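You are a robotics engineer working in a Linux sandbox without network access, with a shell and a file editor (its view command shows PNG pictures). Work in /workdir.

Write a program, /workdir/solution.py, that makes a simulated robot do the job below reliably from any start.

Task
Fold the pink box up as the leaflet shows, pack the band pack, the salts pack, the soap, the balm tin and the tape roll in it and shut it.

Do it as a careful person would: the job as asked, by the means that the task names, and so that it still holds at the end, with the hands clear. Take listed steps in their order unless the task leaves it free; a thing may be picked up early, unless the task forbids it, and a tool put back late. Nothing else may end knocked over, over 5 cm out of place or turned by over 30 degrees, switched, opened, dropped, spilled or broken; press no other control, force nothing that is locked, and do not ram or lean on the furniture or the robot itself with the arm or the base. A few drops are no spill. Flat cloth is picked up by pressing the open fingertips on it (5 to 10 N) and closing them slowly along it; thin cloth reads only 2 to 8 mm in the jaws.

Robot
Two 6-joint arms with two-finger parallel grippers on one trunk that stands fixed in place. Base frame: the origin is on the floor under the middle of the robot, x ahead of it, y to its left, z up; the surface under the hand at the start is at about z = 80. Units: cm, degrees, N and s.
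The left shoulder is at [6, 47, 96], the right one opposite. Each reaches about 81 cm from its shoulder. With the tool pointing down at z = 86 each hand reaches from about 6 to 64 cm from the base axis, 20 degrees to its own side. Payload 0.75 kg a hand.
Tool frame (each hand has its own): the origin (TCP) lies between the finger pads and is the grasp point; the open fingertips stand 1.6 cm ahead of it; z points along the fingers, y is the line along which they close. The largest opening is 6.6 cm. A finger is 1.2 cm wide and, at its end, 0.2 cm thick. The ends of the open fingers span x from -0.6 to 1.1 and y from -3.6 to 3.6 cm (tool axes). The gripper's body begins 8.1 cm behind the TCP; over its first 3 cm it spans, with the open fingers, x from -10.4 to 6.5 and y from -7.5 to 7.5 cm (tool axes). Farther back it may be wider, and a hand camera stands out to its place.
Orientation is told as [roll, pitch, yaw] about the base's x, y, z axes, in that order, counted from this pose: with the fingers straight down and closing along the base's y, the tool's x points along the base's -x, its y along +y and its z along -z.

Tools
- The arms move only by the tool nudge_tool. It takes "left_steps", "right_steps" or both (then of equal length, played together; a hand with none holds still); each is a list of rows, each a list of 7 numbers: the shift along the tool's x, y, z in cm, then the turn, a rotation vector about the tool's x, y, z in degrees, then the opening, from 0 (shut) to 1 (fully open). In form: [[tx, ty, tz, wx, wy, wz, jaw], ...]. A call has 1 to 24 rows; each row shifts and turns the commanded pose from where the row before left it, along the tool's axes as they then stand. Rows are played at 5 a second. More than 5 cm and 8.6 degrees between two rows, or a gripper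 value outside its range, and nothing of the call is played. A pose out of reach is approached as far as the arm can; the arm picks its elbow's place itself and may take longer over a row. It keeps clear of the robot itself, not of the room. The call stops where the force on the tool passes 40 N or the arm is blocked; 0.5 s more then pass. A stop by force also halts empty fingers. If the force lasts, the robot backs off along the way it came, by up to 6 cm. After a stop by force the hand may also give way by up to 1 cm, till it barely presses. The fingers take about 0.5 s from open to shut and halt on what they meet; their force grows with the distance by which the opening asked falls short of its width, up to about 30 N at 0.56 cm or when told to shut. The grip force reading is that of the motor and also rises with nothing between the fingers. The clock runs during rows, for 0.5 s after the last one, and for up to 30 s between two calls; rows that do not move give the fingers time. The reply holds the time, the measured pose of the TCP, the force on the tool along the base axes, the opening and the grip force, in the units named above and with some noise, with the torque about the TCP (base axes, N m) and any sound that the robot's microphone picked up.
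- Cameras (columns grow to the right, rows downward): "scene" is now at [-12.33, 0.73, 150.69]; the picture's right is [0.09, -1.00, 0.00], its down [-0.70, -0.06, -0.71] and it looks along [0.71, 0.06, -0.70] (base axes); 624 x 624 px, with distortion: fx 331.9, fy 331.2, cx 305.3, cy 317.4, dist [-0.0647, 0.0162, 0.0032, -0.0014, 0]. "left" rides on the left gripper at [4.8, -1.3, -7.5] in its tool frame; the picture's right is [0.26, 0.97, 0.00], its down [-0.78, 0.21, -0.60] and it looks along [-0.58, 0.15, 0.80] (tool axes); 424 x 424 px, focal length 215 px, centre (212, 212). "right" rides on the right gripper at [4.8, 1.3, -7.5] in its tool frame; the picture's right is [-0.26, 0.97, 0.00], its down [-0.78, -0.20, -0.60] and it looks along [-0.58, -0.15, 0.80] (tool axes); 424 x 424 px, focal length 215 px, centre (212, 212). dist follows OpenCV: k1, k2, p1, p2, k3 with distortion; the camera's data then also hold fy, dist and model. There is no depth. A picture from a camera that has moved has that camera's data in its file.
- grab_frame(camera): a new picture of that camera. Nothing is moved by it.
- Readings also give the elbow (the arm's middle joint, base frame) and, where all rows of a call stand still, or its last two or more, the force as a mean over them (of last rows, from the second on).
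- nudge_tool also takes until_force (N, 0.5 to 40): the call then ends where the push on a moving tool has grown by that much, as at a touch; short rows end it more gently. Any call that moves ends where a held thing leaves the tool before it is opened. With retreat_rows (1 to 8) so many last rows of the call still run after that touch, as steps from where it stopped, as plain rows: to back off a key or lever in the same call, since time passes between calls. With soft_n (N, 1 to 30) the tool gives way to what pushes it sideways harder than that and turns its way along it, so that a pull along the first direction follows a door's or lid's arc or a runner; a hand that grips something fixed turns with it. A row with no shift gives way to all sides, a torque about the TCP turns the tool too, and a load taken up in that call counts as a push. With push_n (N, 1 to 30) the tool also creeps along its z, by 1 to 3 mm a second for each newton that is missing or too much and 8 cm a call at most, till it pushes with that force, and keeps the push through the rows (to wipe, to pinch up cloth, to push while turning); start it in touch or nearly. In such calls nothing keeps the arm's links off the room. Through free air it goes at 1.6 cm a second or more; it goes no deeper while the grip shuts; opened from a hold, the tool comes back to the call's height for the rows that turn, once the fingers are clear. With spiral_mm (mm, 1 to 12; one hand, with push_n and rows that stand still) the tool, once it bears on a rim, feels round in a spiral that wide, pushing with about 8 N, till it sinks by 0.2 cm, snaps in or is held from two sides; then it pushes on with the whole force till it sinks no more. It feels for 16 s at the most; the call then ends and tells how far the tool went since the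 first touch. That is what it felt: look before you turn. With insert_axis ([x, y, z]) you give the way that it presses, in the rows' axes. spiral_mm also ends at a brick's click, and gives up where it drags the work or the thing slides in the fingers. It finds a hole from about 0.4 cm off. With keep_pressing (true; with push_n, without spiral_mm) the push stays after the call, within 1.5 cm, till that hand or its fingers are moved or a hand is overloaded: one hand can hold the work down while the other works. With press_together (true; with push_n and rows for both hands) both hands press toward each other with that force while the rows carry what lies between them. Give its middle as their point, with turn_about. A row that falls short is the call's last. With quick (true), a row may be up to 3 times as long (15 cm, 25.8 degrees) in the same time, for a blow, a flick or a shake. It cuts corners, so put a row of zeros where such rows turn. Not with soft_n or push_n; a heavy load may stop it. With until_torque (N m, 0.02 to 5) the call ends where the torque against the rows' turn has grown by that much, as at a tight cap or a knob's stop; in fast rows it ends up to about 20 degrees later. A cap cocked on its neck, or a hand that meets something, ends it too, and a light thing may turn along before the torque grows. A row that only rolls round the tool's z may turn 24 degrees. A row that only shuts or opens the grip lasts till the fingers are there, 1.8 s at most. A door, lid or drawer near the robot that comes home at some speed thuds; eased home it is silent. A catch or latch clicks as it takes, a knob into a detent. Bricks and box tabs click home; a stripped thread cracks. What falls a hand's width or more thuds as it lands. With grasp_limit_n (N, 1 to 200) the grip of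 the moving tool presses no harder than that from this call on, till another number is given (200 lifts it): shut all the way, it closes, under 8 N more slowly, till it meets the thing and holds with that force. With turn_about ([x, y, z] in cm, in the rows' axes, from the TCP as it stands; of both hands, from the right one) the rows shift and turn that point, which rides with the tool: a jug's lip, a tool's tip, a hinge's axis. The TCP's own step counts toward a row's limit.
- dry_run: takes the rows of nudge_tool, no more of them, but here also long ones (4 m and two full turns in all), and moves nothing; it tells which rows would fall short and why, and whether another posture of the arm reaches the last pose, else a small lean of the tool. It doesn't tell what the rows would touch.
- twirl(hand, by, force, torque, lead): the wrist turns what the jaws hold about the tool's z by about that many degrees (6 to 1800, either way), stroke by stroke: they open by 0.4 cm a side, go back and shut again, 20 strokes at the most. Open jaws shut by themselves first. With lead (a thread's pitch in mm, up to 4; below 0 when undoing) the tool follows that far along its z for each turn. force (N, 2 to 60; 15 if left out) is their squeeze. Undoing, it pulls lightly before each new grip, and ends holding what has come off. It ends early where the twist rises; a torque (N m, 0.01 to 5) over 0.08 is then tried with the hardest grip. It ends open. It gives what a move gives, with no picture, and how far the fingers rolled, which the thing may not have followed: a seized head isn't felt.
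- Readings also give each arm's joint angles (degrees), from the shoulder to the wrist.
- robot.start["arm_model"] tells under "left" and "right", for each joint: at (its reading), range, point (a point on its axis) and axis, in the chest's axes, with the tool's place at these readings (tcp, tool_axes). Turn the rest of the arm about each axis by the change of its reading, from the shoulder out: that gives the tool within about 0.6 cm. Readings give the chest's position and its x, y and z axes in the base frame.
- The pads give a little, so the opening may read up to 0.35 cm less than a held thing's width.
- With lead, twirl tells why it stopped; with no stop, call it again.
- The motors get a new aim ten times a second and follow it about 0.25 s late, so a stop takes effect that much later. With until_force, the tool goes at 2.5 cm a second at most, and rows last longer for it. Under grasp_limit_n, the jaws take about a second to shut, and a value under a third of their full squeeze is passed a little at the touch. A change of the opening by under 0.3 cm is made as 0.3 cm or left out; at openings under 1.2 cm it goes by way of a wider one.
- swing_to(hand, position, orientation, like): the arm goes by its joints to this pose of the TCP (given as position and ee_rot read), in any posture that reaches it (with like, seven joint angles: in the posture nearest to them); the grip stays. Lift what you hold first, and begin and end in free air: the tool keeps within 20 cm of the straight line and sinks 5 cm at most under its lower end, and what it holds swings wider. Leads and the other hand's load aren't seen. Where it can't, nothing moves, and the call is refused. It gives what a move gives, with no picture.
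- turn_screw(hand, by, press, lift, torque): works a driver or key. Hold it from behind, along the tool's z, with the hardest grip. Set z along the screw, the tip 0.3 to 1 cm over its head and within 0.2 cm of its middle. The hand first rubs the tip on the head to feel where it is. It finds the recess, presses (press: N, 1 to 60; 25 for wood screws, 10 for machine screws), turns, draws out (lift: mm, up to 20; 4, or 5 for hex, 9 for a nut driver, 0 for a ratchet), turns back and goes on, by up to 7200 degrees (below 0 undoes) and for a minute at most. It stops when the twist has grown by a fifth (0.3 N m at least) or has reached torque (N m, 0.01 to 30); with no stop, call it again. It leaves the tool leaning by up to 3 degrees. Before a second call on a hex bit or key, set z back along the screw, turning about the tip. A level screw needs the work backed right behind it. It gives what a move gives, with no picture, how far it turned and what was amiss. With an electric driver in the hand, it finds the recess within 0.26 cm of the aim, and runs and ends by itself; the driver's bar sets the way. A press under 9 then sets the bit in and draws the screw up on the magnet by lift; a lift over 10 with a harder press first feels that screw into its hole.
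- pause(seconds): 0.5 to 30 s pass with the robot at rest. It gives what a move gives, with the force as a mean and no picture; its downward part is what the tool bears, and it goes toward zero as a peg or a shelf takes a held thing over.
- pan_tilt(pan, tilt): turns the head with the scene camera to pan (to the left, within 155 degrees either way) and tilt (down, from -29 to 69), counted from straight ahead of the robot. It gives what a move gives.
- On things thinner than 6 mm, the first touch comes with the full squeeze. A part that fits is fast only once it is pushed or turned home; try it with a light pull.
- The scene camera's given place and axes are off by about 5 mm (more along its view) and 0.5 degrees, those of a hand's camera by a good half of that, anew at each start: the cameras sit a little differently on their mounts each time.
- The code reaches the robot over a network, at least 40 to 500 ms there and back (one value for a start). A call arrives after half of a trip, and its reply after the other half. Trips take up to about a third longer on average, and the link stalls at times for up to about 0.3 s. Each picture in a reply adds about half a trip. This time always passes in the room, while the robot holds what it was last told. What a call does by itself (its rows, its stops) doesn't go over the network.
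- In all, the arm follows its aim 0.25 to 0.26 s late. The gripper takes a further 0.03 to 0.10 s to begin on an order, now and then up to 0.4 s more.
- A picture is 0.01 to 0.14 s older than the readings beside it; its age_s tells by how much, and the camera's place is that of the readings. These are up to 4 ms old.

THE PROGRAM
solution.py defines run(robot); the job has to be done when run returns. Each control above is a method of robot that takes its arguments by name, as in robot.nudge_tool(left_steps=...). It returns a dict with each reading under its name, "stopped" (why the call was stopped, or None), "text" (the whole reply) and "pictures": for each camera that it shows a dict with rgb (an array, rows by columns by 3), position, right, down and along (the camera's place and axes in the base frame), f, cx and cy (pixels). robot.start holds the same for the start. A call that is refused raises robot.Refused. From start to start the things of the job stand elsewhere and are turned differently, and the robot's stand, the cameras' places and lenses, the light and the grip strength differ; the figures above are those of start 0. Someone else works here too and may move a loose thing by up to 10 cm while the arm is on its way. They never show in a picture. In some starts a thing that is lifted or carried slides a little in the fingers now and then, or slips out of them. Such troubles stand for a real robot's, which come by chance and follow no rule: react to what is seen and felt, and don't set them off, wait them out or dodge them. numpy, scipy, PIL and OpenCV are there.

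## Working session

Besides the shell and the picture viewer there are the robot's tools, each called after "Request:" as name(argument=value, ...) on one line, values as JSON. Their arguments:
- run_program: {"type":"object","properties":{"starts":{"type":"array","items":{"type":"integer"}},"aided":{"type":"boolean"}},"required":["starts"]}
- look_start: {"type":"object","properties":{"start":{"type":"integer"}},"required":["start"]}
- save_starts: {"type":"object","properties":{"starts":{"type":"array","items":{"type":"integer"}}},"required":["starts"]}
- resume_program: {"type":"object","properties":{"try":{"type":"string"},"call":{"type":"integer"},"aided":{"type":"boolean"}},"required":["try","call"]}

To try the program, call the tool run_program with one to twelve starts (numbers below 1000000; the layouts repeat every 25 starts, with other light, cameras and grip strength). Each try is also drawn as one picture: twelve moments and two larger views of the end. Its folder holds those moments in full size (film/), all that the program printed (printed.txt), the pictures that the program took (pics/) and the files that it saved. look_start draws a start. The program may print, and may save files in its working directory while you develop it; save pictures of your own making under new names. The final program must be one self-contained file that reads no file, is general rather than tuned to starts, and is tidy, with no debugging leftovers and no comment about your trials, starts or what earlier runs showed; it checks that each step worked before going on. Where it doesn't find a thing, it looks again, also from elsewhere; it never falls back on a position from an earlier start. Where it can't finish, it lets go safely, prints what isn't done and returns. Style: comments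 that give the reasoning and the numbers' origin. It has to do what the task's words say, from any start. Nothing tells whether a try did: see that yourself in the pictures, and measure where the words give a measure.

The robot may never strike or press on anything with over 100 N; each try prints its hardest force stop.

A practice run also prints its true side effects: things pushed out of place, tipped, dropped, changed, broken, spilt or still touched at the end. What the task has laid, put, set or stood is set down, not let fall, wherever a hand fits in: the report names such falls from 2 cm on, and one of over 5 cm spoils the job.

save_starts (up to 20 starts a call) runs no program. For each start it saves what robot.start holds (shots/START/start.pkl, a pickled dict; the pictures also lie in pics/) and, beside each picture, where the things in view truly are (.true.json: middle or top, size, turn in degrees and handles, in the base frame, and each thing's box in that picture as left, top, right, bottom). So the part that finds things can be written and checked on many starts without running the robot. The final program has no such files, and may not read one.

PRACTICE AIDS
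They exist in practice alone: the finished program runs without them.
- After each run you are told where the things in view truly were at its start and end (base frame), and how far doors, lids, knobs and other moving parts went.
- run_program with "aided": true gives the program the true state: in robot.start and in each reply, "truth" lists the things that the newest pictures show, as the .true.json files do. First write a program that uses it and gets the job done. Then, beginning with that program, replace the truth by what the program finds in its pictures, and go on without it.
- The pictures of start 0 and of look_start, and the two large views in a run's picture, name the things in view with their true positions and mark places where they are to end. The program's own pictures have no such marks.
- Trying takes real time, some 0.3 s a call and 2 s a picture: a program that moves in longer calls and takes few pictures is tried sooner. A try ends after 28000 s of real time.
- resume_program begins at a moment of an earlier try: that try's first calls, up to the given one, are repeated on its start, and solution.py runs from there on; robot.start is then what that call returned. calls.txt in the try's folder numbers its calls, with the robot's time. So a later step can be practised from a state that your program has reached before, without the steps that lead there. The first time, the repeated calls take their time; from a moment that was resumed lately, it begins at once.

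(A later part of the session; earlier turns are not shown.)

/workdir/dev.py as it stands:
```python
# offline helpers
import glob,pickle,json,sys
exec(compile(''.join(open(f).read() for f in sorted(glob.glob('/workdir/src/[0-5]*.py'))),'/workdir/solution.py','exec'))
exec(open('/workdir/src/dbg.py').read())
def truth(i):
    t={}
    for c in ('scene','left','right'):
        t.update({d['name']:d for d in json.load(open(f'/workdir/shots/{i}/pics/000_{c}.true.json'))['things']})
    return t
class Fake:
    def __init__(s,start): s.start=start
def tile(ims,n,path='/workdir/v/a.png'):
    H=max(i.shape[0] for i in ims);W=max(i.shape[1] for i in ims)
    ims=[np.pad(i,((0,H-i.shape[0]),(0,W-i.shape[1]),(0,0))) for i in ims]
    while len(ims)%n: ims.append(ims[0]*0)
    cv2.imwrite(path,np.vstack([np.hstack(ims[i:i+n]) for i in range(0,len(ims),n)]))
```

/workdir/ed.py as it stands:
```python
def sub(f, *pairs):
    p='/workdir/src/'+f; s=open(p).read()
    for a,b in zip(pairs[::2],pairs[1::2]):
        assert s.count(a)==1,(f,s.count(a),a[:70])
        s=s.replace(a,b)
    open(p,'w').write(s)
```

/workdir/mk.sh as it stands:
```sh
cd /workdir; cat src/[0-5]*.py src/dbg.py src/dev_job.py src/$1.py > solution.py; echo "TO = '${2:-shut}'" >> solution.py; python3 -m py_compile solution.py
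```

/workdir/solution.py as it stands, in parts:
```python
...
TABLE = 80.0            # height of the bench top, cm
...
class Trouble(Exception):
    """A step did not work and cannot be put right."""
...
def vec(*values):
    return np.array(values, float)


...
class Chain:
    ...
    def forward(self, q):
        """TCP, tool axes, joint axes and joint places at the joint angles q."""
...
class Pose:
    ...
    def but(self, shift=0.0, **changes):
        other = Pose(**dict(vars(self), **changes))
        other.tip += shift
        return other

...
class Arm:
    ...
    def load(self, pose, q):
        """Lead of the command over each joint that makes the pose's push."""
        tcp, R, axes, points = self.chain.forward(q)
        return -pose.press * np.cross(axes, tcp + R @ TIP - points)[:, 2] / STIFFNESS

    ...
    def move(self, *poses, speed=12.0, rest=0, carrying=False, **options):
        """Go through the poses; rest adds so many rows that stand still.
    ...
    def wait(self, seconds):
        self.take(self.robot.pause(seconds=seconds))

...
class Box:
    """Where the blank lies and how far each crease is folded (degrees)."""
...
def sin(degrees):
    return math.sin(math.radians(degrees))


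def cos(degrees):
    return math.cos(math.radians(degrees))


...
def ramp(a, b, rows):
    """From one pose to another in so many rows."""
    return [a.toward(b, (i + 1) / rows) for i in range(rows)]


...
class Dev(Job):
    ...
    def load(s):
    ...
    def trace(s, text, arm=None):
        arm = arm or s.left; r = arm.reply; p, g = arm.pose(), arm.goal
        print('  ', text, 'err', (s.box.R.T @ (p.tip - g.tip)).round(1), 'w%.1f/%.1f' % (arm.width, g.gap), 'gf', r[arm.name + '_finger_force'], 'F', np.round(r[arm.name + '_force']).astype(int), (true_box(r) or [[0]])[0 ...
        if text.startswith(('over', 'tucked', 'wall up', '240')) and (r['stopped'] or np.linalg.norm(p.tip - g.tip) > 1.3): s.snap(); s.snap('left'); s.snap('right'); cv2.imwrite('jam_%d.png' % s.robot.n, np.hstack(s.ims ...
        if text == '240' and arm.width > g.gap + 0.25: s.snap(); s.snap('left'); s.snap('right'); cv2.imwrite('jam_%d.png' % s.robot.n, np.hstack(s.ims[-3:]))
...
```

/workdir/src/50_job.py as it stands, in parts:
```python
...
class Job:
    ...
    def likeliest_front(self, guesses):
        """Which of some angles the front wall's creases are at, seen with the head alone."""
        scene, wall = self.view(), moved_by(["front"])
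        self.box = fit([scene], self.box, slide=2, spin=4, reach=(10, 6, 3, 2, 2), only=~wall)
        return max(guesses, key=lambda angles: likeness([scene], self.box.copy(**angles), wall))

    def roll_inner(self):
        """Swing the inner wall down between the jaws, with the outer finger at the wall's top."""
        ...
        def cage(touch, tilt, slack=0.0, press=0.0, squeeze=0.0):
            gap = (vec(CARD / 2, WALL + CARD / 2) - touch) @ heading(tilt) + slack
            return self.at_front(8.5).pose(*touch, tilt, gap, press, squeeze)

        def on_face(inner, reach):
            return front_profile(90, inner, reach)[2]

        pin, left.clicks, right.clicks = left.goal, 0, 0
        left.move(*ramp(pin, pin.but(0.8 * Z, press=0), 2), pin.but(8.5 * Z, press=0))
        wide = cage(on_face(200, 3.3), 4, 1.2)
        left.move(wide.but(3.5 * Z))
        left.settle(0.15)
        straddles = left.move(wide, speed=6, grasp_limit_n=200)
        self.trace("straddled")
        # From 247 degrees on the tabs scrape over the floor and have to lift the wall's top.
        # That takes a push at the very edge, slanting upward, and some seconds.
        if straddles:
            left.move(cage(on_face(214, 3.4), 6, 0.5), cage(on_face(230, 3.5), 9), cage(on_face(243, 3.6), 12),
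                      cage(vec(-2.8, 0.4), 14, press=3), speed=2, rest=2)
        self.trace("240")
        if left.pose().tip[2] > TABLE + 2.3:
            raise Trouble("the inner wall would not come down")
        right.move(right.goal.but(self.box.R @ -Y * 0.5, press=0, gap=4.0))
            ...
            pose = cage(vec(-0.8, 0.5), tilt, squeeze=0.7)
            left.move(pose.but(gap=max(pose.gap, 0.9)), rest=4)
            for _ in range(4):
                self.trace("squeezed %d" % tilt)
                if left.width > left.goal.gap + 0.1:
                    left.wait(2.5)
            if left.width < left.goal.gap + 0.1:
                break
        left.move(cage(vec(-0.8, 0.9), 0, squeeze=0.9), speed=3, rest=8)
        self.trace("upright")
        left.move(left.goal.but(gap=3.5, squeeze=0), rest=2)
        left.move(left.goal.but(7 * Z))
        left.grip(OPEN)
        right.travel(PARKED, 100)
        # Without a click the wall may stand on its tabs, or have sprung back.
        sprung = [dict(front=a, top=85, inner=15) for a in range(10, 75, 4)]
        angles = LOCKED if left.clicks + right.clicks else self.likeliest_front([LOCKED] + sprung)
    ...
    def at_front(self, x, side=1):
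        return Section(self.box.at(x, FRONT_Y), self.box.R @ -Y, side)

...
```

Request:
resume_program(try="082_start102", call=389, aided=true)

```text
start 102: the program ran to its end; ended at 708 s after 3 calls; force stops 0; side effects: kit box is still touched; kit box front is still touched; kit box inner is still touched; kit box right side is still touched; picture: runs/084_start102/film.png
truly, at the start (base frame, cm): pink box middle [44.6, 24.4, 80.1], turned 1.0 degrees; band pack middle [53.5, -4.4, 81.5], turned -87.0 degrees; pink box inside top [44.6, 24.6, 80.3], turned 1.0 degrees; salts pack middle [46.1, -4.2, 81.6], turned -94.0 degrees; soap middle [38.8, -4.3, 81.3], turned -88.0 degrees; balm tin middle [50.0, -14.2, 81.3], turned -90.0 degrees; tape roll middle [41.5, -14.2, 81.6], turned -90.0 degrees; pink box left side middle [31.0, 24.1, 80.1], turned to -0.0 degrees (shut 90.0, open 0.0); pink box left front ear middle [31.2, 13.4, 80.1], turned to -0.0 degrees (shut 90.0, open 0.0); pink box front wall middle [44.8, 13.8, 80.1], turned to -0.0 degrees (shut 90.0, open 0.0); pink box wall top middle [44.9, 11.0, 80.1], turned to -0.0 degrees (shut 90.0, open 0.0); dark goods tray middle [46.0, -9.0, 80.5], turned -90.0 degrees; pink box inner wall middle [44.9, 8.2, 80.1], turned to -0.0 degrees (shut 90.0, open 0.0); pink box left back ear middle [30.8, 34.7, 80.1], turned to 0.0 degrees (shut 90.0, open 0.0); pink box back wall middle [44.4, 35.0, 80.1], turned to -0.0 degrees (shut 90.0, open 0.0); pink box right front ear middle [58.4, 13.9, 80.1], turned to -0.0 degrees (shut 90.0, open 0.0)
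truly, at the end (base frame, cm): pink box middle [39.8, 21.5, 80.3], turned 1.0 degrees; pink box inside top [39.8, 21.7, 80.4], turned 1.0 degrees; salts pack middle [46.1, -4.2, 81.6], turned -94.0 degrees; soap middle [38.8, -4.3, 81.3], turned -88.0 degrees; balm tin middle [50.0, -14.2, 81.3], turned -90.0 degrees; tape roll middle [41.5, -14.2, 81.6], turned -90.0 degrees; pink box right side middle [51.1, 21.7, 82.6], turned to 88.9 degrees (shut 90.0, open 0.0); pink box inner wall middle [40.0, 15.6, 83.4], turned to 52.8 degrees (shut 90.0, open 0.0); pink box front wall middle [40.0, 13.3, 82.7], turned to 89.4 degrees (shut 90.0, open 0.0); pink box wall top middle [40.0, 13.7, 85.2], turned to 86.5 degrees (shut 90.0, open 0.0); pink box right back ear middle [48.3, 30.3, 82.7], turned to 72.5 degrees (shut 90.0, open 0.0); pink box left side middle [28.7, 21.3, 82.8], turned to 90.1 degrees (shut 90.0, open 0.0); middle bench drawer middle [55.0, 25.0, 66.8], slid to 0.0 (shut 0.0, open 36.0); pink box back wall middle [39.6, 32.1, 80.3], turned to -0.0 degrees (shut 90.0, open 0.0); pink box left back ear middle [31.2, 29.9, 82.8], turned to 73.8 degrees (shut 90.0, open 0.0); dark goods tray middle [46.0, -9.0, 80.5], turned -90.0 degrees
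truly, parts that move: pink box left side turns from 90 (shut) to 0 (open) degrees: -0 at the start, -0 to 90.3 on the way, 90.1 at the end; pink box left front ear turns from 90 (shut) to 0 (open) degrees: -0 at the start, -0 to -0 on the way, -0 at the end; pink box front wall turns from 90 (shut) to 0 (open) degrees: -0 at the start, -0 to 89.7 on the way, 89.4 at the end; pink box wall top turns from 90 (shut) to 0 (open) degrees: -0 at the start, -0 to 97.7 on the way, 86.5 at the end; pink box inner wall turns from 90 (shut) to 0 (open) degrees: -0 at the start, -0 to 54.9 on the way, 52.8 at the end; pink box left back ear turns from 90 (shut) to 0 (open) degrees: 0 at the start, 0 to 73.9 on the way, 73.8 at the end; pink box back wall turns from 90 (shut) to 0 (open) degrees: -0 at the start, -0 to -0 on the way, -0 at the end; pink box right front ear turns from 90 (shut) to 0 (open) degrees: -0 at the start, -0 to -0 on the way, -0 at the end
```

View /workdir/runs/084_start102/sheet.png

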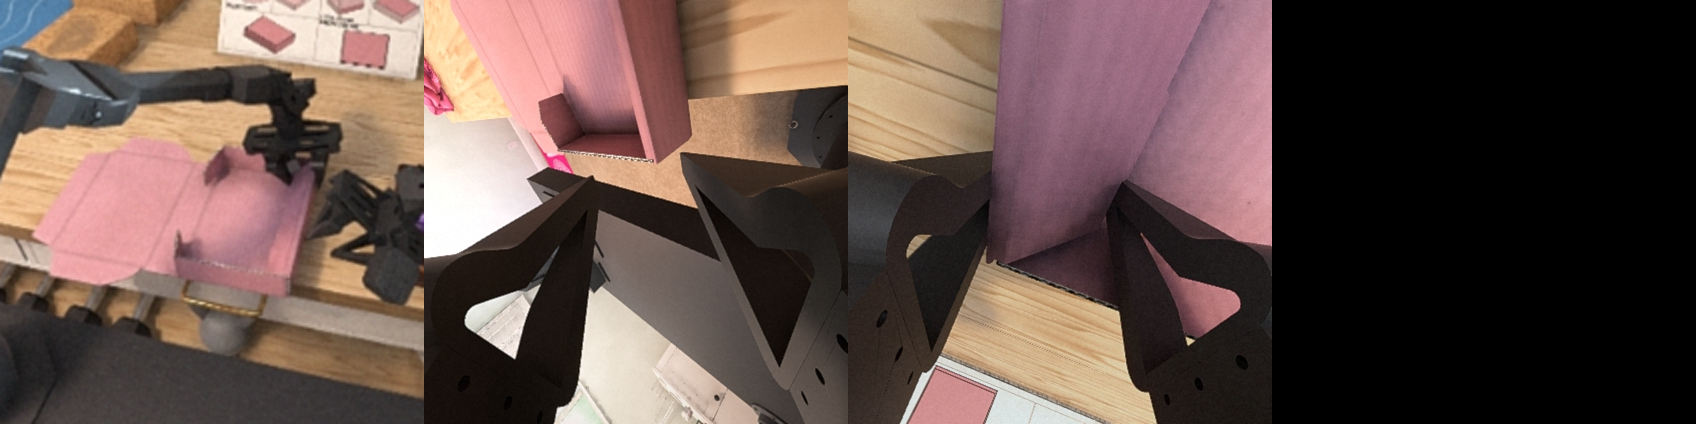

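```bash
cd /workdir && python3 - <<'E'
s=open('src/50_job.py').read()
a=s.index('        # From 247 degrees on the tabs'); b=s.index('        left.move(cage(vec(-0.8, 0.9), 0')
s=s[:a]+'''        # The fingertip passes the edge upright: on a tilted finger the edge would stick.
        foot, tilt = vec(-2.7, 0.45), 3
        if straddles:
            left.move(cage(on_face(214, 3.3), 4, 0.5), cage(on_face(230, 3.4), 4), cage(on_face(244, 3.6), 4),
                      cage(foot, tilt, press=3), speed=2, rest=2)
        self.trace("240")
        if left.pose().tip[2] > TABLE + 2.1:
            raise Trouble("the inner wall would not come down")
        right.move(right.goal.but(self.box.R @ -Y * 0.5, press=0, gap=4.0))
        right.move(right.goal.but(-8 * right.goal.R[:, 2]))
        # From 247 degrees on the tabs scrape over the floor and have to lift the wall's top.
        # That takes a push at the very edge, slanting upward, and some seconds.
        for slant in (14, -4, 20, -10, 14):
            left.move(cage(foot, tilt), cage(foot, slant), speed=3)     # a tight grip would tilt the box along
            tilt, pose = slant, cage(vec(-0.8, 0.5), slant, squeeze=0.7)
            left.move(pose.but(gap=max(pose.gap, 0.9)), rest=4)
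            for _ in range(4 if slant > 0 else 1):
                self.trace("squeezed %d" % tilt)
                if left.width > left.goal.gap + 0.1:
                    left.wait(2.5)
            if left.width < left.goal.gap + 0.1:
                break
            foot[0] = (4.3 * sin(tilt) - left.width - 0.3) / cos(tilt)
'''+s[b:]
s=s.replace('self.at_front(8.5).pose(*touch','self.at_front(8.0).pose(*touch')
open('src/50_job.py','w').write(s)
E
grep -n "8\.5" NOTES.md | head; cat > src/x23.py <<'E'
def script(J):
    st = pickle.load(open('/workdir/runs/082_start102/state_front.pkl', 'rb'))
    J.box = Box(39.6, 22.4, 0.3); J.box.angle = dict(st['box'][2]); J.head = st['extra']['head']
    L = J.left; d = st['arms'][0][0]
    for k in ('sights', 'stand', 'twist', 'offset', 'mount'): setattr(L, k, d[k])
    L.body.at = d['body_at']
    M = [m for m in pickle.load(open('/workdir/runs/082_start102/moves.pkl', 'rb')) if m['n'] <= 379]
    for a in (L, J.right):
        m = [m for m in M if m['arm'] == a.name][-1]
        a.q_command, a.learnt, a.adrift = m['qc'], m['learnt'], False; a.command = a.chain.forward(a.q_command)[:2]
        a.goal = a.pose(m['want']).but(press=m['press'], gap=3.0 if a is L else 2.8)
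    print(J.likeliest_front([dict(front=a, top=194 - a, inner=0) for a in range(70, 95, 2)]), J.box.p)
    J.box.p += OFF
    J.roll_inner(); print('clicks', L.clicks)
E
sh mk.sh x23; echo "OFF = vec(0, 0, 0)" >> solution.py
```

```text
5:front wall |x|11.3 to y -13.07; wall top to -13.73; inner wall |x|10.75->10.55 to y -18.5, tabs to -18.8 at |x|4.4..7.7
```

Request:
resume_program(try="082_start102", call=379, aided=true)

```text
start 102: the program ran to its end; ended at 721 s after 15 calls; force stops 0; side effects: none; picture: runs/085_start102/film.png
truly, at the start (base frame, cm): pink box middle [44.6, 24.4, 80.1], turned 1.0 degrees; band pack middle [53.5, -4.4, 81.5], turned -87.0 degrees; pink box inside top [44.6, 24.6, 80.3], turned 1.0 degrees; salts pack middle [46.1, -4.2, 81.6], turned -94.0 degrees; soap middle [38.8, -4.3, 81.3], turned -88.0 degrees; balm tin middle [50.0, -14.2, 81.3], turned -90.0 degrees; tape roll middle [41.5, -14.2, 81.6], turned -90.0 degrees; pink box left side middle [31.0, 24.1, 80.1], turned to -0.0 degrees (shut 90.0, open 0.0); pink box left front ear middle [31.2, 13.4, 80.1], turned to -0.0 degrees (shut 90.0, open 0.0); pink box front wall middle [44.8, 13.8, 80.1], turned to -0.0 degrees (shut 90.0, open 0.0); pink box wall top middle [44.9, 11.0, 80.1], turned to -0.0 degrees (shut 90.0, open 0.0); dark goods tray middle [46.0, -9.0, 80.5], turned -90.0 degrees; pink box inner wall middle [44.9, 8.2, 80.1], turned to -0.0 degrees (shut 90.0, open 0.0); pink box left back ear middle [30.8, 34.7, 80.1], turned to 0.0 degrees (shut 90.0, open 0.0); pink box back wall middle [44.4, 35.0, 80.1], turned to -0.0 degrees (shut 90.0, open 0.0); pink box right front ear middle [58.4, 13.9, 80.1], turned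 to -0.0 degrees (shut 90.0, open 0.0)
truly, at the end (base frame, cm): pink box middle [39.7, 22.7, 80.2], turned 1.0 degrees; band pack middle [53.5, -4.4, 81.5], turned -87.0 degrees; pink box inside top [39.7, 22.9, 80.3], turned 1.0 degrees; salts pack middle [46.1, -4.2, 81.6], turned -94.0 degrees; soap middle [38.8, -4.3, 81.3], turned -88.0 degrees; balm tin middle [50.0, -14.2, 81.3], turned -90.0 degrees; tape roll middle [41.5, -14.2, 81.6], turned -90.0 degrees; pink box wall top middle [39.8, 14.8, 85.1], turned to 83.8 degrees (shut 90.0, open 0.0); pink box right side middle [50.8, 22.8, 82.6], turned to 90.2 degrees (shut 90.0, open 0.0); pink box front wall middle [39.8, 14.5, 82.6], turned to 89.4 degrees (shut 90.0, open 0.0); pink box right back ear middle [48.1, 31.5, 82.6], turned to 72.4 degrees (shut 90.0, open 0.0); pink box left side middle [28.5, 22.5, 82.6], turned to 90.2 degrees (shut 90.0, open 0.0); pink box back wall middle [39.5, 33.3, 80.2], turned to -0.0 degrees (shut 90.0, open 0.0); pink box left back ear middle [31.0, 31.2, 82.6], turned to 73.8 degrees (shut 90.0, open 0.0); middle bench drawer middle [55.0, 25.0, 66.8], slid to 0.0 (shut 0.0, open 36.0); dark goods tray middle [46.0, -9.0, 80.5], turned -90.0 degrees
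truly, parts that move: pink box left side turns from 90 (shut) to 0 (open) degrees: -0 at the start, -0 to 90.2 on the way, 90.2 at the end; pink box left front ear turns from 90 (shut) to 0 (open) degrees: -0 at the start, -0 to -0 on the way, -0 at the end; pink box front wall turns from 90 (shut) to 0 (open) degrees: -0 at the start, -0 to 90.5 on the way, 89.4 at the end; pink box wall top turns from 90 (shut) to 0 (open) degrees: -0 at the start, -0 to 97.9 on the way, 83.8 at the end; pink box inner wall turns from 90 (shut) to 0 (open) degrees: -0 at the start, -0 to 106.2 on the way, 95.3 at the end; pink box left back ear turns from 90 (shut) to 0 (open) degrees: 0 at the start, 0 to 73.9 on the way, 73.8 at the end; pink box back wall turns from 90 (shut) to 0 (open) degrees: -0 at the start, -0.2 to 1.5 on the way, -0 at the end; pink box right front ear turns from 90 (shut) to 0 (open) degrees: -0 at the start, -0 to -0 on the way, -0 at the end
```

```bash
cd /workdir; cut -c1-150 runs/085_start102/printed.txt | grep -v '^ *$'
```

```text
{'front': 88, 'top': 106, 'inner': 0} [39.71 22.36 80.  ]
   straddled err [ 0.  -0.1  0.3] w5.2/5.1 gf 1.0 F [1 1 9] [39.7, 22.9] top=93 inner=15 front=84 side-=90 backE+=72
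   240 err [-0.1 -0.4  0.2] w3.1/3.1 gf 3.0 F [ 3 -4 12] [39.5, 22.6] inner=58 front=89 top=98 side-=90 backE+=72
   squeezed 14 err [ 0.4 -0.3  0.5] w1.8/2.0 gf 15.3 F [0 1 8] [39.9, 22.2] inner=106 front=90 top=69 backE+=72 side-=90
   squeezed 14 err [ 0.4 -0.3  0.5] w1.8/2.0 gf 15.3 F [0 1 8] [39.9, 22.2] inner=106 front=90 top=69 backE+=72 side-=90
   squeezed 14 err [ 0.4 -0.3  0.5] w1.8/2.0 gf 15.3 F [0 1 8] [39.9, 22.2] inner=106 front=90 top=69 backE+=72 side-=90
   squeezed 14 err [ 0.4 -0.3  0.5] w1.8/2.0 gf 15.3 F [0 1 8] [39.9, 22.2] inner=106 front=90 top=69 backE+=72 side-=90
   upright err [ 0.1 -0.4  0.2] w0.8/1.0 gf 31.0 F [-9  7  3] [39.7, 22.7] front=90 inner=106 top=74 backE+=72 side-=90
   SOUND 11 heard: click, click
clicks 2
```

```bash
cd /workdir && sh mk.sh x23; echo "OFF = vec(0, 1.3, -0.2)" >> solution.py
```

```text
(no output)
```

Request:
resume_program(try="082_start102", call=379, aided=true)

```text
start 102: the program ran to its end; ended at 700 s after 10 calls; force stops 1, the hardest at 44 N; side effects: kit box roll is still touched; kit box inner is still touched; picture: runs/086_start102/film.png
truly, at the start (base frame, cm): pink box middle [44.6, 24.4, 80.1], turned 1.0 degrees; band pack middle [53.5, -4.4, 81.5], turned -87.0 degrees; pink box inside top [44.6, 24.6, 80.3], turned 1.0 degrees; salts pack middle [46.1, -4.2, 81.6], turned -94.0 degrees; soap middle [38.8, -4.3, 81.3], turned -88.0 degrees; balm tin middle [50.0, -14.2, 81.3], turned -90.0 degrees; tape roll middle [41.5, -14.2, 81.6], turned -90.0 degrees; pink box left side middle [31.0, 24.1, 80.1], turned to -0.0 degrees (shut 90.0, open 0.0); pink box left front ear middle [31.2, 13.4, 80.1], turned to -0.0 degrees (shut 90.0, open 0.0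); pink box front wall middle [44.8, 13.8, 80.1], turned to -0.0 degrees (shut 90.0, open 0.0); pink box wall top middle [44.9, 11.0, 80.1], turned to -0.0 degrees (shut 90.0, open 0.0); dark goods tray middle [46.0, -9.0, 80.5], turned -90.0 degrees; pink box inner wall middle [44.9, 8.2, 80.1], turned to -0.0 degrees (shut 90.0, open 0.0); pink box left back ear middle [30.8, 34.7, 80.1], turned to 0.0 degrees (shut 90.0, open 0.0); pink box back wall middle [44.4, 35.0, 80.1], turned to -0.0 degrees (shut 90.0, open 0.0); pink box right front ear middle [58.4, 13.9, 80.1], turned to -0.0 degrees (shut 90.0, open 0.0)
truly, at the end (base frame, cm): pink box middle [39.9, 22.9, 80.2], turned 0.0 degrees; band pack middle [53.5, -4.4, 81.5], turned -87.0 degrees; pink box inside top [39.9, 23.1, 80.3], turned 0.0 degrees; soap middle [38.8, -4.3, 81.3], turned -88.0 degrees; balm tin middle [50.0, -14.2, 81.3], turned -90.0 degrees; tape roll middle [41.5, -14.2, 81.6], turned -90.0 degrees; pink box right side middle [51.0, 23.0, 82.6], turned to 90.2 degrees (shut 90.0, open 0.0); pink box inner wall middle [39.9, 17.3, 84.7], turned to 7.7 degrees (shut 90.0, open 0.0); pink box wall top middle [39.9, 14.6, 85.0], turned to 95.2 degrees (shut 90.0, open 0.0); pink box front wall middle [39.9, 14.5, 82.6], turned to 84.0 degrees (shut 90.0, open 0.0); pink box left side middle [28.7, 22.9, 82.6], turned to 90.2 degrees (shut 90.0, open 0.0); pink box right back ear middle [48.3, 31.6, 82.6], turned to 72.5 degrees (shut 90.0, open 0.0); pink box left back ear middle [31.3, 31.5, 82.6], turned to 73.8 degrees (shut 90.0, open 0.0); pink box back wall middle [39.8, 33.5, 80.2], turned to -0.0 degrees (shut 90.0, open 0.0); middle bench drawer middle [55.0, 25.0, 66.8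], slid to 0.0 (shut 0.0, open 36.0); dark goods tray middle [46.0, -9.0, 80.5], turned -90.0 degrees
truly, parts that move: pink box left side turns from 90 (shut) to 0 (open) degrees: -0 at the start, -0 to 90.2 on the way, 90.2 at the end; pink box left front ear turns from 90 (shut) to 0 (open) degrees: -0 at the start, -0 to -0 on the way, -0 at the end; pink box front wall turns from 90 (shut) to 0 (open) degrees: -0 at the start, -0 to 84.4 on the way, 84 at the end; pink box wall top turns from 90 (shut) to 0 (open) degrees: -0 at the start, -0 to 95.2 on the way, 95.2 at the end; pink box inner wall turns from 90 (shut) to 0 (open) degrees: -0 at the start, -0 to 15.9 on the way, 7.7 at the end; pink box left back ear turns from 90 (shut) to 0 (open) degrees: 0 at the start, 0 to 73.9 on the way, 73.8 at the end; pink box back wall turns from 90 (shut) to 0 (open) degrees: -0 at the start, -0.9 to -0 on the way, -0 at the end; pink box right front ear turns from 90 (shut) to 0 (open) degrees: -0 at the start, -0 to -0 on the way, -0 at the end
```

```bash
cd /workdir && cut -c1-130 runs/086_start102/printed.txt | grep -v '^ *$' | uniq
```

```text
{'front': 88, 'top': 106, 'inner': 0} [39.71 22.36 80.  ]
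   straddled err [-0.  -0.1  0.7] w5.0/5.1 gf 0.1 F [ 3  1 18] [39.7, 22.9] inner=9 top=95 front=84 side-=90 backE+=72
   STOP 5 stopped in row 11 (left hand): the force on the tool passed its limit at 44 N (the readings are from after the
   STOP 6 stopped in row 2 (right hand): the held thing left the tool; the commanded pose is now the measured one
   240 err [0. 0. 0.] w2.9/3.1 gf 0.0 F [-5  4  3] [39.8, 22.9] inner=8 top=95 front=84 side-=90 backE+=72
snap ([39.9, 22.9, 80.2], 0.0, 0) side+=90 inner=8 top=95 front=84 side-=90 backE+=72 backE-=74
Traceback (most recent call last):
  File "solution.py", line 2126, in run
    try: script(J)
         ~~~~~~^^^
  File "solution.py", line 2143, in script
    J.roll_inner(); print('clicks', L.clicks)
    ~~~~~~~~~~~~^^
  File "solution.py", line 1512, in roll_inner
    raise Trouble("the inner wall would not come down")
<run_path>.Trouble: the inner wall would not come down
```

```bash
cd /workdir && python3 - <<'E'
from ed import sub
sub('50_job.py',"wide = cage(on_face(200, 3.3), 4, 1.2)","wide = cage(on_face(200, 3.1), 4, 2.2)",
"left.move(cage(on_face(214, 3.3), 4, 0.5), cage(on_face(230, 3.4), 4), cage(on_face(244, 3.6), 4),\n                      cage(foot, tilt, press=3), speed=2, rest=2)",
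"left.move(*ramp(wide, cage(on_face(204, 3.1), 4, 0.5), 3), cage(on_face(216, 3.2), 4, 0.3),\n                      cage(on_face(230, 3.4), 4), cage(on_face(244, 3.6), 4), cage(foot, tilt, press=3), speed=2, rest=2)")
E
sh mk.sh x23; echo "OFF = vec(0, 1.2, -0.2)" >> solution.py
```

```text
(no output)
```

Request:
resume_program(try="082_start102", call=379, aided=true)

```text
start 102: the program ran to its end; ended at 728 s after 22 calls; force stops 0; side effects: none; picture: runs/087_start102/film.png
truly, at the start (base frame, cm): pink box middle [44.6, 24.4, 80.1], turned 1.0 degrees; band pack middle [53.5, -4.4, 81.5], turned -87.0 degrees; pink box inside top [44.6, 24.6, 80.3], turned 1.0 degrees; salts pack middle [46.1, -4.2, 81.6], turned -94.0 degrees; soap middle [38.8, -4.3, 81.3], turned -88.0 degrees; balm tin middle [50.0, -14.2, 81.3], turned -90.0 degrees; tape roll middle [41.5, -14.2, 81.6], turned -90.0 degrees; pink box left side middle [31.0, 24.1, 80.1], turned to -0.0 degrees (shut 90.0, open 0.0); pink box left front ear middle [31.2, 13.4, 80.1], turned to -0.0 degrees (shut 90.0, open 0.0); pink box front wall middle [44.8, 13.8, 80.1], turned to -0.0 degrees (shut 90.0, open 0.0); pink box wall top middle [44.9, 11.0, 80.1], turned to -0.0 degrees (shut 90.0, open 0.0); dark goods tray middle [46.0, -9.0, 80.5], turned -90.0 degrees; pink box inner wall middle [44.9, 8.2, 80.1], turned to -0.0 degrees (shut 90.0, open 0.0); pink box left back ear middle [30.8, 34.7, 80.1], turned to 0.0 degrees (shut 90.0, open 0.0); pink box back wall middle [44.4, 35.0, 80.1], turned to -0.0 degrees (shut 90.0, open 0.0); pink box right front ear middle [58.4, 13.9, 80.1], turned to -0.0 degrees (shut 90.0, open 0.0)
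truly, at the end (base frame, cm): pink box middle [39.5, 24.0, 80.2], turned 1.0 degrees; band pack middle [53.5, -4.4, 81.5], turned -87.0 degrees; pink box inside top [39.5, 24.1, 80.3], turned 1.0 degrees; salts pack middle [46.1, -4.2, 81.6], turned -94.0 degrees; soap middle [38.8, -4.3, 81.3], turned -88.0 degrees; balm tin middle [50.0, -14.2, 81.3], turned -90.0 degrees; tape roll middle [41.5, -14.2, 81.6], turned -90.0 degrees; pink box wall top middle [39.7, 16.1, 85.1], turned to 80.5 degrees (shut 90.0, open 0.0); pink box right side middle [50.7, 24.2, 82.6], turned to 90.3 degrees (shut 90.0, open 0.0); pink box front wall middle [39.7, 15.8, 82.6], turned to 89.5 degrees (shut 90.0, open 0.0); pink box right back ear middle [47.8, 32.8, 82.6], turned to 72.4 degrees (shut 90.0, open 0.0); pink box back wall middle [39.3, 34.6, 80.2], turned to -0.1 degrees (shut 90.0, open 0.0); pink box left side middle [28.4, 23.7, 82.6], turned to 90.3 degrees (shut 90.0, open 0.0); pink box left back ear middle [30.8, 32.4, 82.6], turned to 73.7 degrees (shut 90.0, open 0.0); middle bench drawer middle [55.0, 25.0, 66.8], slid to 0.0 (shut 0.0, open 36.0); dark goods tray middle [46.0, -9.0, 80.5], turned -90.0 degrees
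truly, parts that move: pink box left side turns from 90 (shut) to 0 (open) degrees: -0 at the start, -0 to 90.4 on the way, 90.3 at the end; pink box left front ear turns from 90 (shut) to 0 (open) degrees: -0 at the start, -0 to -0 on the way, -0 at the end; pink box front wall turns from 90 (shut) to 0 (open) degrees: -0 at the start, -0 to 90.6 on the way, 89.5 at the end; pink box wall top turns from 90 (shut) to 0 (open) degrees: -0 at the start, -0 to 97.7 on the way, 80.5 at the end; pink box inner wall turns from 90 (shut) to 0 (open) degrees: -0 at the start, -0 to 104.5 on the way, 98.6 at the end; pink box left back ear turns from 90 (shut) to 0 (open) degrees: 0 at the start, 0 to 73.9 on the way, 73.7 at the end; pink box back wall turns from 90 (shut) to 0 (open) degrees: -0 at the start, -1 to 2.5 on the way, -0.1 at the end; pink box right front ear turns from 90 (shut) to 0 (open) degrees: -0 at the start, -0 to -0 on the way, -0 at the end
```

```bash
cd /workdir && cut -c1-130 runs/087_start102/printed.txt | grep -v '^ *$' | uniq
```

```text
{'front': 88, 'top': 106, 'inner': 0} [39.71 22.36 80.  ]
   straddled err [-0.1 -0.1  0. ] w5.9/5.9 gf 0.7 F [1 0 8] [39.7, 22.9] inner=15 top=93 front=84 side-=90 backE+=72
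   STOP 7 stopped in row 7 (right hand): the held thing left the tool; the commanded pose is now the measured one
   240 err [-0.2 -0.3  0.2] w3.2/3.1 gf 3.3 F [-1 -1 18] [39.1, 23.4] inner=56 front=89 top=98 side-=90 backE+=72
   squeezed 14 err [ 0.2 -0.3  0.4] w1.9/2.0 gf 16.5 F [-3  2  7] [39.6, 23.2] inner=104 front=91 top=69 backE+=72 side-=90
   SOUND 14 heard: click, click
   upright err [ 0.  -0.3  0. ] w0.8/1.0 gf 32.7 F [-8  6  2] [39.5, 24.0] front=90 inner=101 backE+=72 side-=90
   sync r
clicks 2
```

```bash
cd /workdir && sh mk.sh x20 && cat t_sim.py | head -40
```

```text
# kinematic smoke test of Arm with a fake robot with dead bands
exec(open('dev.py').read())
st=pickle.load(open('shots/0/start.pkl','rb'))
class Sim:
    def __init__(s):
        s.start=st; s.a={n:Arm(Fake(st),n) for n in('left','right')}; s.q={n:a.q.copy() for n,a in s.a.items()}
        s.c={n:a.chain.forward(a.q+np.radians([.2,-1.2,.4,.3,-.3,.2]))[:2] for n,a in s.a.items()}; s.n=0
    def nudge_tool(s,**k):
        r=dict(st,stopped=None,text='')
        for n,a in s.a.items():
            for row in k.get(n+'_steps',[]):
                assert np.linalg.norm(row[:3])<=5 and np.linalg.norm(row[3:6])<=8.6
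                p,R=s.c[n]; s.c[n]=p+R@row[:3],R@rot(np.radians(row[3:6])); qc,m=a.chain.inverse(*s.c[n],s.q[n]); b=a.band(s.q[n]); s.n+=1
                s.q[n]=qc-np.clip(qc-s.q[n],*b)
            p,R=a.chain.forward(s.q[n])[:2]; r[n+'_position']=p; r[n+'_ee_rot']=Rotation.from_matrix(R@DOWN).as_euler('xyz',degrees=True); r[n+'_joint angles']=np.insert(np.degrees(s.q[n]),2,0)
        return r
S=Sim(); R=Arm(S,'right')
for pose,over in ((PARKED,100),(Pose([36.6,1.3,81],DOWN,3),90),(PARKED,96)):
    R.travel(pose,over); print(S.n,R.pose().tip-R.goal.tip)
p=R.pose(); tcp=p.tip-p.R@TIP+vec(.3,-.4,.2); Rn=rot(np.radians([2,-1,3]))@p.R
R.sight(tcp,Rn); print(R.pose().tip-(tcp+Rn@TIP), np.degrees(R.chain.at-R.body.at).round(1), R.stand.round(2), R.offset.round(2), np.degrees(rotvec(R.twist)).round(2)); R.goal=R.pose()
for y in (21,24,28):
    b=Box(39.5,y,0); pose=R.in_reach(Pose(b.at(-7,-19,11),b.R@turn(Z,70)@turn(Y,-15)@DOWN,OPEN),2); print(R.ease([pose])); R.travel(pose,93); print(R.pose().tip-R.goal.tip)
L=Arm(S,'left')
for y in (21,24,28):
    at=LidPoses(Box(40,y,0)); print([round(L.ease([at.holding(b,l,f) for b,l in ((70,10),(55,25),(38,42),(28,52),(35,28),(33,15))])) for f in (58,75)], L.ease([at.section.pose(-2,18,0,OPEN)]))

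b=Box(39.5,22,0); pose=Pose(b.at(-7,-19,11),b.R@turn(Z,70)@turn(Y,-15)@DOWN,OPEN)
cam=pose.tip+pose.R@(vec(4.8,1.3,-7.5)-TIP); A=pose.R@np.array([[-0.26,0.97,0],[-0.78,-0.2,-0.6],[-0.58,-0.15,0.8]]).T
for q in ((-11,-8,5),(11,-8,5),(11,8,5),(-11,8,5),(-11,30,0),(11,30,0)):
    c=(b.at(*q)-cam)@A; print((c[:2]/c[2]*215+212).round())
```

Request:
run_program(starts=[119,111,117,202,214,215,216,220,222,207,210,212], aided=true)

```text
start 119: the program ran to its end; ended at 1445 s after 691 calls; force stops 2, the hardest at 47 N; side effects: none; picture: runs/088_start119/film.png
truly, at the start (base frame, cm): pink box middle [45.1, 25.2, 80.1], turned 14.0 degrees; band pack middle [43.5, -4.4, 81.5], turned -87.0 degrees; pink box inside top [45.0, 25.4, 80.3], turned 14.0 degrees; salts pack middle [36.1, -4.2, 81.6], turned -94.0 degrees; soap middle [28.8, -4.3, 81.3], turned -88.0 degrees; balm tin middle [40.0, -14.2, 81.3], turned -90.0 degrees; tape roll middle [31.5, -14.2, 81.6], turned -90.0 degrees; dark goods tray middle [36.0, -9.0, 80.5], turned -90.0 degrees; add key middle [53.1, -10.5, 85.9], slid to -0.0 (shut 0.0, open 0.2); start key middle [53.1, -14.5, 85.9], slid to -0.0 (shut 0.0, open 0.2); clear key middle [53.1, -18.5, 85.9], slid to -0.0 (shut 0.0, open 0.2); hold timer middle [52.5, -14.5, 82.9], turned -90.0 degrees; pink box left side middle [31.8, 22.0, 80.1], turned to 0.0 degrees (shut 90.0, open 0.0); pink box left front ear middle [34.4, 11.6, 80.1], turned to -0.0 degrees (shut 90.0, open 0.0); strap ring middle [49.7, -24.5, 80.2], turned 0.0 degrees; pink box inner wall middle [48.9, 9.5, 80.1], turned to -0.0 degrees (shut 90.0, open 0.0)
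truly, at the end (base frame, cm): pink box inside top [40.0, 21.6, 80.3], turned -1.0 degrees; pink box back wall middle [40.2, 29.7, 82.6], turned to 87.9 degrees (shut 90.0, open 0.0); pink box lid middle [40.1, 22.1, 84.7], turned to 94.5 degrees (shut 90.0, open 0.0); pink box left side middle [28.9, 21.7, 82.6], turned to 90.2 degrees (shut 90.0, open 0.0); pink box wall top middle [39.9, 13.6, 85.0], turned to 91.5 degrees (shut 90.0, open 0.0); pink box right side middle [51.2, 21.2, 82.6], turned to 89.6 degrees (shut 90.0, open 0.0); pink box lid flap middle [39.9, 14.4, 82.4], turned to 85.3 degrees (shut 90.0, open 0.0); pink box inner wall middle [39.9, 14.0, 82.6], turned to 87.7 degrees (shut 90.0, open 0.0); pink box front wall middle [39.9, 13.3, 82.6], turned to 89.4 degrees (shut 90.0, open 0.0); middle bench drawer middle [45.0, 25.0, 66.8], slid to 0.0 (shut 0.0, open 36.0); strap ring middle [49.7, -24.5, 80.2], turned 0.0 degrees; clear key middle [53.1, -18.5, 85.9], slid to -0.0 (shut 0.0, open 0.2); start key middle [53.1, -14.5, 85.9], slid to -0.0 (shut 0.0, open 0.2); dark goods tray middle [36.1, -9.1, 80.5], turned -90.0 degrees; hold timer middle [52.5, -14.5, 82.9], turned -90.0 degrees; add key middle [53.1, -10.5, 85.9], slid to -0.0 (shut 0.0, open 0.2)
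truly, parts that move: add key slides from 0 (shut) to 2 (open) mm: -0 at the start, -0 to -0 on the way, -0 at the end; start key slides from 0 (shut) to 2 (open) mm: -0 at the start, -0 to -0 on the way, -0 at the end; clear key slides from 0 (shut) to 2 (open) mm: -0 at the start, -0 to -0 on the way, -0 at the end; pink box left side turns from 90 (shut) to 0 (open) degrees: 0 at the start, 0 to 148.9 on the way, 90.2 at the end; pink box left front ear turns from 90 (shut) to 0 (open) degrees: -0 at the start, -37.7 to 147.2 on the way, 89.6 at the end; pink box inner wall turns from 90 (shut) to 0 (open) degrees: -0 at the start, -0.8 to 106.4 on the way, 87.7 at the end; pink box left back ear turns from 90 (shut) to 0 (open) degrees: 0 at the start, -37.7 to 164.2 on the way, 90.2 at the end; pink box front wall turns from 90 (shut) to 0 (open) degrees: -0 at the start, -0.1 to 90.7 on the way, 89.4 at the end

start 111: the program ran to its end; ended at 1805 s after 967 calls; force stops 1, the hardest at 42 N; side effects: none; picture: runs/088_start111/film.png
truly, at the start (base frame, cm): pink box middle [42.4, 19.7, 80.1], turned 20.0 degrees; band pack middle [43.5, -9.4, 81.5], turned -87.0 degrees; pink box inside top [42.3, 19.8, 80.3], turned 20.0 degrees; salts pack middle [36.1, -9.2, 81.6], turned -94.0 degrees; soap middle [28.8, -9.3, 81.3], turned -88.0 degrees; balm tin middle [40.0, -19.2, 81.3], turned -90.0 degrees; tape roll middle [31.5, -19.2, 81.6], turned -90.0 degrees; pink box left side middle [29.5, 15.1, 80.1], turned to 0.0 degrees (shut 90.0, open 0.0); pink box left front ear middle [33.2, 5.0, 80.1], turned to -0.0 degrees (shut 90.0, open 0.0); pink box front wall middle [45.9, 9.7, 80.1], turned to -0.0 degrees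 (shut 90.0, open 0.0); pink box wall top middle [46.9, 7.0, 80.1], turned to -0.0 degrees (shut 90.0, open 0.0); start key middle [53.1, -19.5, 85.9], slid to -0.0 (shut 0.0, open 0.2); pink box left back ear middle [26.0, 25.1, 80.1], turned to 0.0 degrees (shut 90.0, open 0.0); clear key middle [53.1, -23.5, 85.9], slid to -0.0 (shut 0.0, open 0.2); dark goods tray middle [36.0, -14.0, 80.5], turned -90.0 degrees; pink box inner wall middle [47.8, 4.5, 80.1], turned to -0.0 degrees (shut 90.0, open 0.0)
truly, at the end (base frame, cm): pink box middle [43.7, 17.9, 80.1], turned 7.0 degrees; band pack middle [39.2, 19.6, 81.4], turned 13.0 degrees; pink box inside top [43.7, 18.1, 80.3], turned 7.0 degrees; salts pack middle [38.8, 15.3, 81.5], turned 8.0 degrees; soap middle [48.7, 20.5, 81.2], turned 1.0 degrees; balm tin middle [45.3, 15.7, 81.2], turned 3.0 degrees; tape roll middle [50.8, 15.5, 81.5], turned -9.0 degrees; pink box lid flap middle [42.3, 28.9, 100.8], turned to 11.9 degrees (shut 90.0, open 0.0); pink box lid middle [42.3, 29.4, 91.2], turned to 47.8 degrees (shut 90.0, open 0.0); pink box left lid wing middle [32.2, 26.3, 91.4], turned to 98.4 degrees (shut 90.0, open 0.0); pink box right lid wing middle [52.9, 28.9, 91.4], turned to 95.6 degrees (shut 90.0, open 0.0); pink box back wall middle [42.5, 27.8, 81.8], turned to 43.0 degrees (shut 90.0, open 0.0); pink box left back ear middle [34.5, 24.4, 82.5], turned to 94.1 degrees (shut 90.0, open 0.0); pink box right back ear middle [51.1, 26.4, 82.5], turned to 95.8 degrees (shut 90.0, open 0.0); pink box left side middle [32.7, 16.5, 82.6], turned to 91.6 degrees (shut 90.0, open 0.0); pink box wall top middle [44.7, 10.1, 85.0], turned to 93.0 degrees (shut 90.0, open 0.0)
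truly, parts that move: pink box left side turns from 90 (shut) to 0 (open) degrees: 0 at the start, 0 to 150.3 on the way, 91.6 at the end; pink box left front ear turns from 90 (shut) to 0 (open) degrees: -0 at the start, -43.2 to 147 on the way, 89.6 at the end; pink box front wall turns from 90 (shut) to 0 (open) degrees: -0 at the start, -0.1 to 90.6 on the way, 89.4 at the end; pink box wall top turns from 90 (shut) to 0 (open) degrees: -0 at the start, -0.1 to 143.1 on the way, 93 at the end; start key slides from 0 (shut) to 2 (open) mm: -0 at the start, -0 to -0 on the way, -0 at the end; pink box left back ear turns from 90 (shut) to 0 (open) degrees: 0 at the start, -43.2 to 163.8 on the way, 94.1 at the end; clear key slides from 0 (shut) to 2 (open) mm: -0 at the start, -0 to -0 on the way, -0 at the end; pink box inner wall turns from 90 (shut) to 0 (open) degrees: -0 at the start, -1.6 to 107.4 on the way, 86.2 at the end

start 117: the program ran to its end; ended at 1983 s after 966 calls; force stops 0; side effects: none; picture: runs/088_start117/film.png
truly, at the start (base frame, cm): pink box middle [43.5, 21.1, 80.1], turned 21.0 degrees; band pack middle [48.0, -9.2, 81.5], turned -89.0 degrees; pink box inside top [43.4, 21.3, 80.3], turned 21.0 degrees; salts pack middle [40.6, -8.7, 81.6], turned -96.0 degrees; soap middle [33.3, -8.5, 81.3], turned -90.0 degrees; balm tin middle [44.1, -18.8, 81.3], turned -92.0 degrees; tape roll middle [35.6, -18.5, 81.6], turned -92.0 degrees; dark goods tray middle [40.3, -13.5, 80.5], turned -92.0 degrees; pink box left side middle [30.8, 16.2, 80.1], turned to 0.0 degrees (shut 90.0, open 0.0); pink box left front ear middle [34.6, 6.2, 80.1], turned to -0.0 degrees (shut 90.0, open 0.0); pink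 box left back ear middle [27.0, 26.1, 80.1], turned to 0.0 degrees (shut 90.0, open 0.0); pink box front wall middle [47.3, 11.2, 80.1], turned to -0.0 degrees (shut 90.0, open 0.0); add key middle [58.1, -15.5, 85.9], slid to -0.0 (shut 0.0, open 0.2); pink box wall top middle [48.3, 8.6, 80.1], turned to -0.0 degrees (shut 90.0, open 0.0); start key middle [58.1, -19.5, 85.9], slid to -0.0 (shut 0.0, open 0.2); pink box inner wall middle [49.3, 6.0, 80.1], turned to -0.0 degrees (shut 90.0, open 0.0)
truly, at the end (base frame, cm): pink box middle [37.3, 18.0, 80.2], turned -5.0 degrees; band pack middle [48.0, -9.2, 81.5], turned -89.0 degrees; pink box inside top [37.4, 18.2, 80.3], turned -5.0 degrees; salts pack middle [40.6, -8.7, 81.6], turned -96.0 degrees; soap middle [33.3, -8.5, 81.3], turned -90.0 degrees; balm tin middle [44.1, -18.8, 81.3], turned -92.0 degrees; tape roll middle [35.6, -18.5, 81.6], turned -92.0 degrees; pink box inner wall middle [36.3, 6.3, 86.2], turned to 55.4 degrees (shut 90.0, open 0.0); pink box wall top middle [36.3, 5.9, 83.6], turned to 7.6 degrees (shut 90.0, open 0.0); pink box front wall middle [36.5, 8.0, 81.8], turned to 41.0 degrees (shut 90.0, open 0.0); pink box left front ear middle [28.2, 10.5, 82.8], turned to 80.8 degrees (shut 90.0, open 0.0); pink box right front ear middle [45.6, 8.9, 83.3], turned to 79.9 degrees (shut 90.0, open 0.0); pink box left side middle [26.0, 19.0, 82.6], turned to 85.0 degrees (shut 90.0, open 0.0); pink box right side middle [49.1, 17.0, 82.5], turned to 74.6 degrees (shut 90.0, open 0.0); pink box left back ear middle [29.4, 27.2, 82.8], turned to 75.7 degrees (shut 90.0, open 0.0); pink box right back ear middle [47.3, 25.7, 83.2], turned to 75.3 degrees (shut 90.0, open 0.0)
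truly, parts that move: pink box left side turns from 90 (shut) to 0 (open) degrees: 0 at the start, 0 to 151.7 on the way, 85 at the end; pink box left front ear turns from 90 (shut) to 0 (open) degrees: -0 at the start, -48.5 to 148.6 on the way, 80.8 at the end; pink box left back ear turns from 90 (shut) to 0 (open) degrees: 0 at the start, -48.4 to 137.9 on the way, 75.7 at the end; pink box front wall turns from 90 (shut) to 0 (open) degrees: -0 at the start, -0.1 to 92.3 on the way, 41 at the end; add key slides from 0 (shut) to 2 (open) mm: -0 at the start, -0 to -0 on the way, -0 at the end; pink box wall top turns from 90 (shut) to 0 (open) degrees: -0 at the start, -1.6 to 35.7 on the way, 7.6 at the end; start key slides from 0 (shut) to 2 (open) mm: -0 at the start, -0 to -0 on the way, -0 at the end; pink box inner wall turns from 90 (shut) to 0 (open) degrees: -0 at the start, -1.4 to 153.9 on the way, 55.4 at the end

start 202: the program ran to its end; ended at 1369 s after 762 calls; force stops 0; side effects: none; picture: runs/088_start202/film.png
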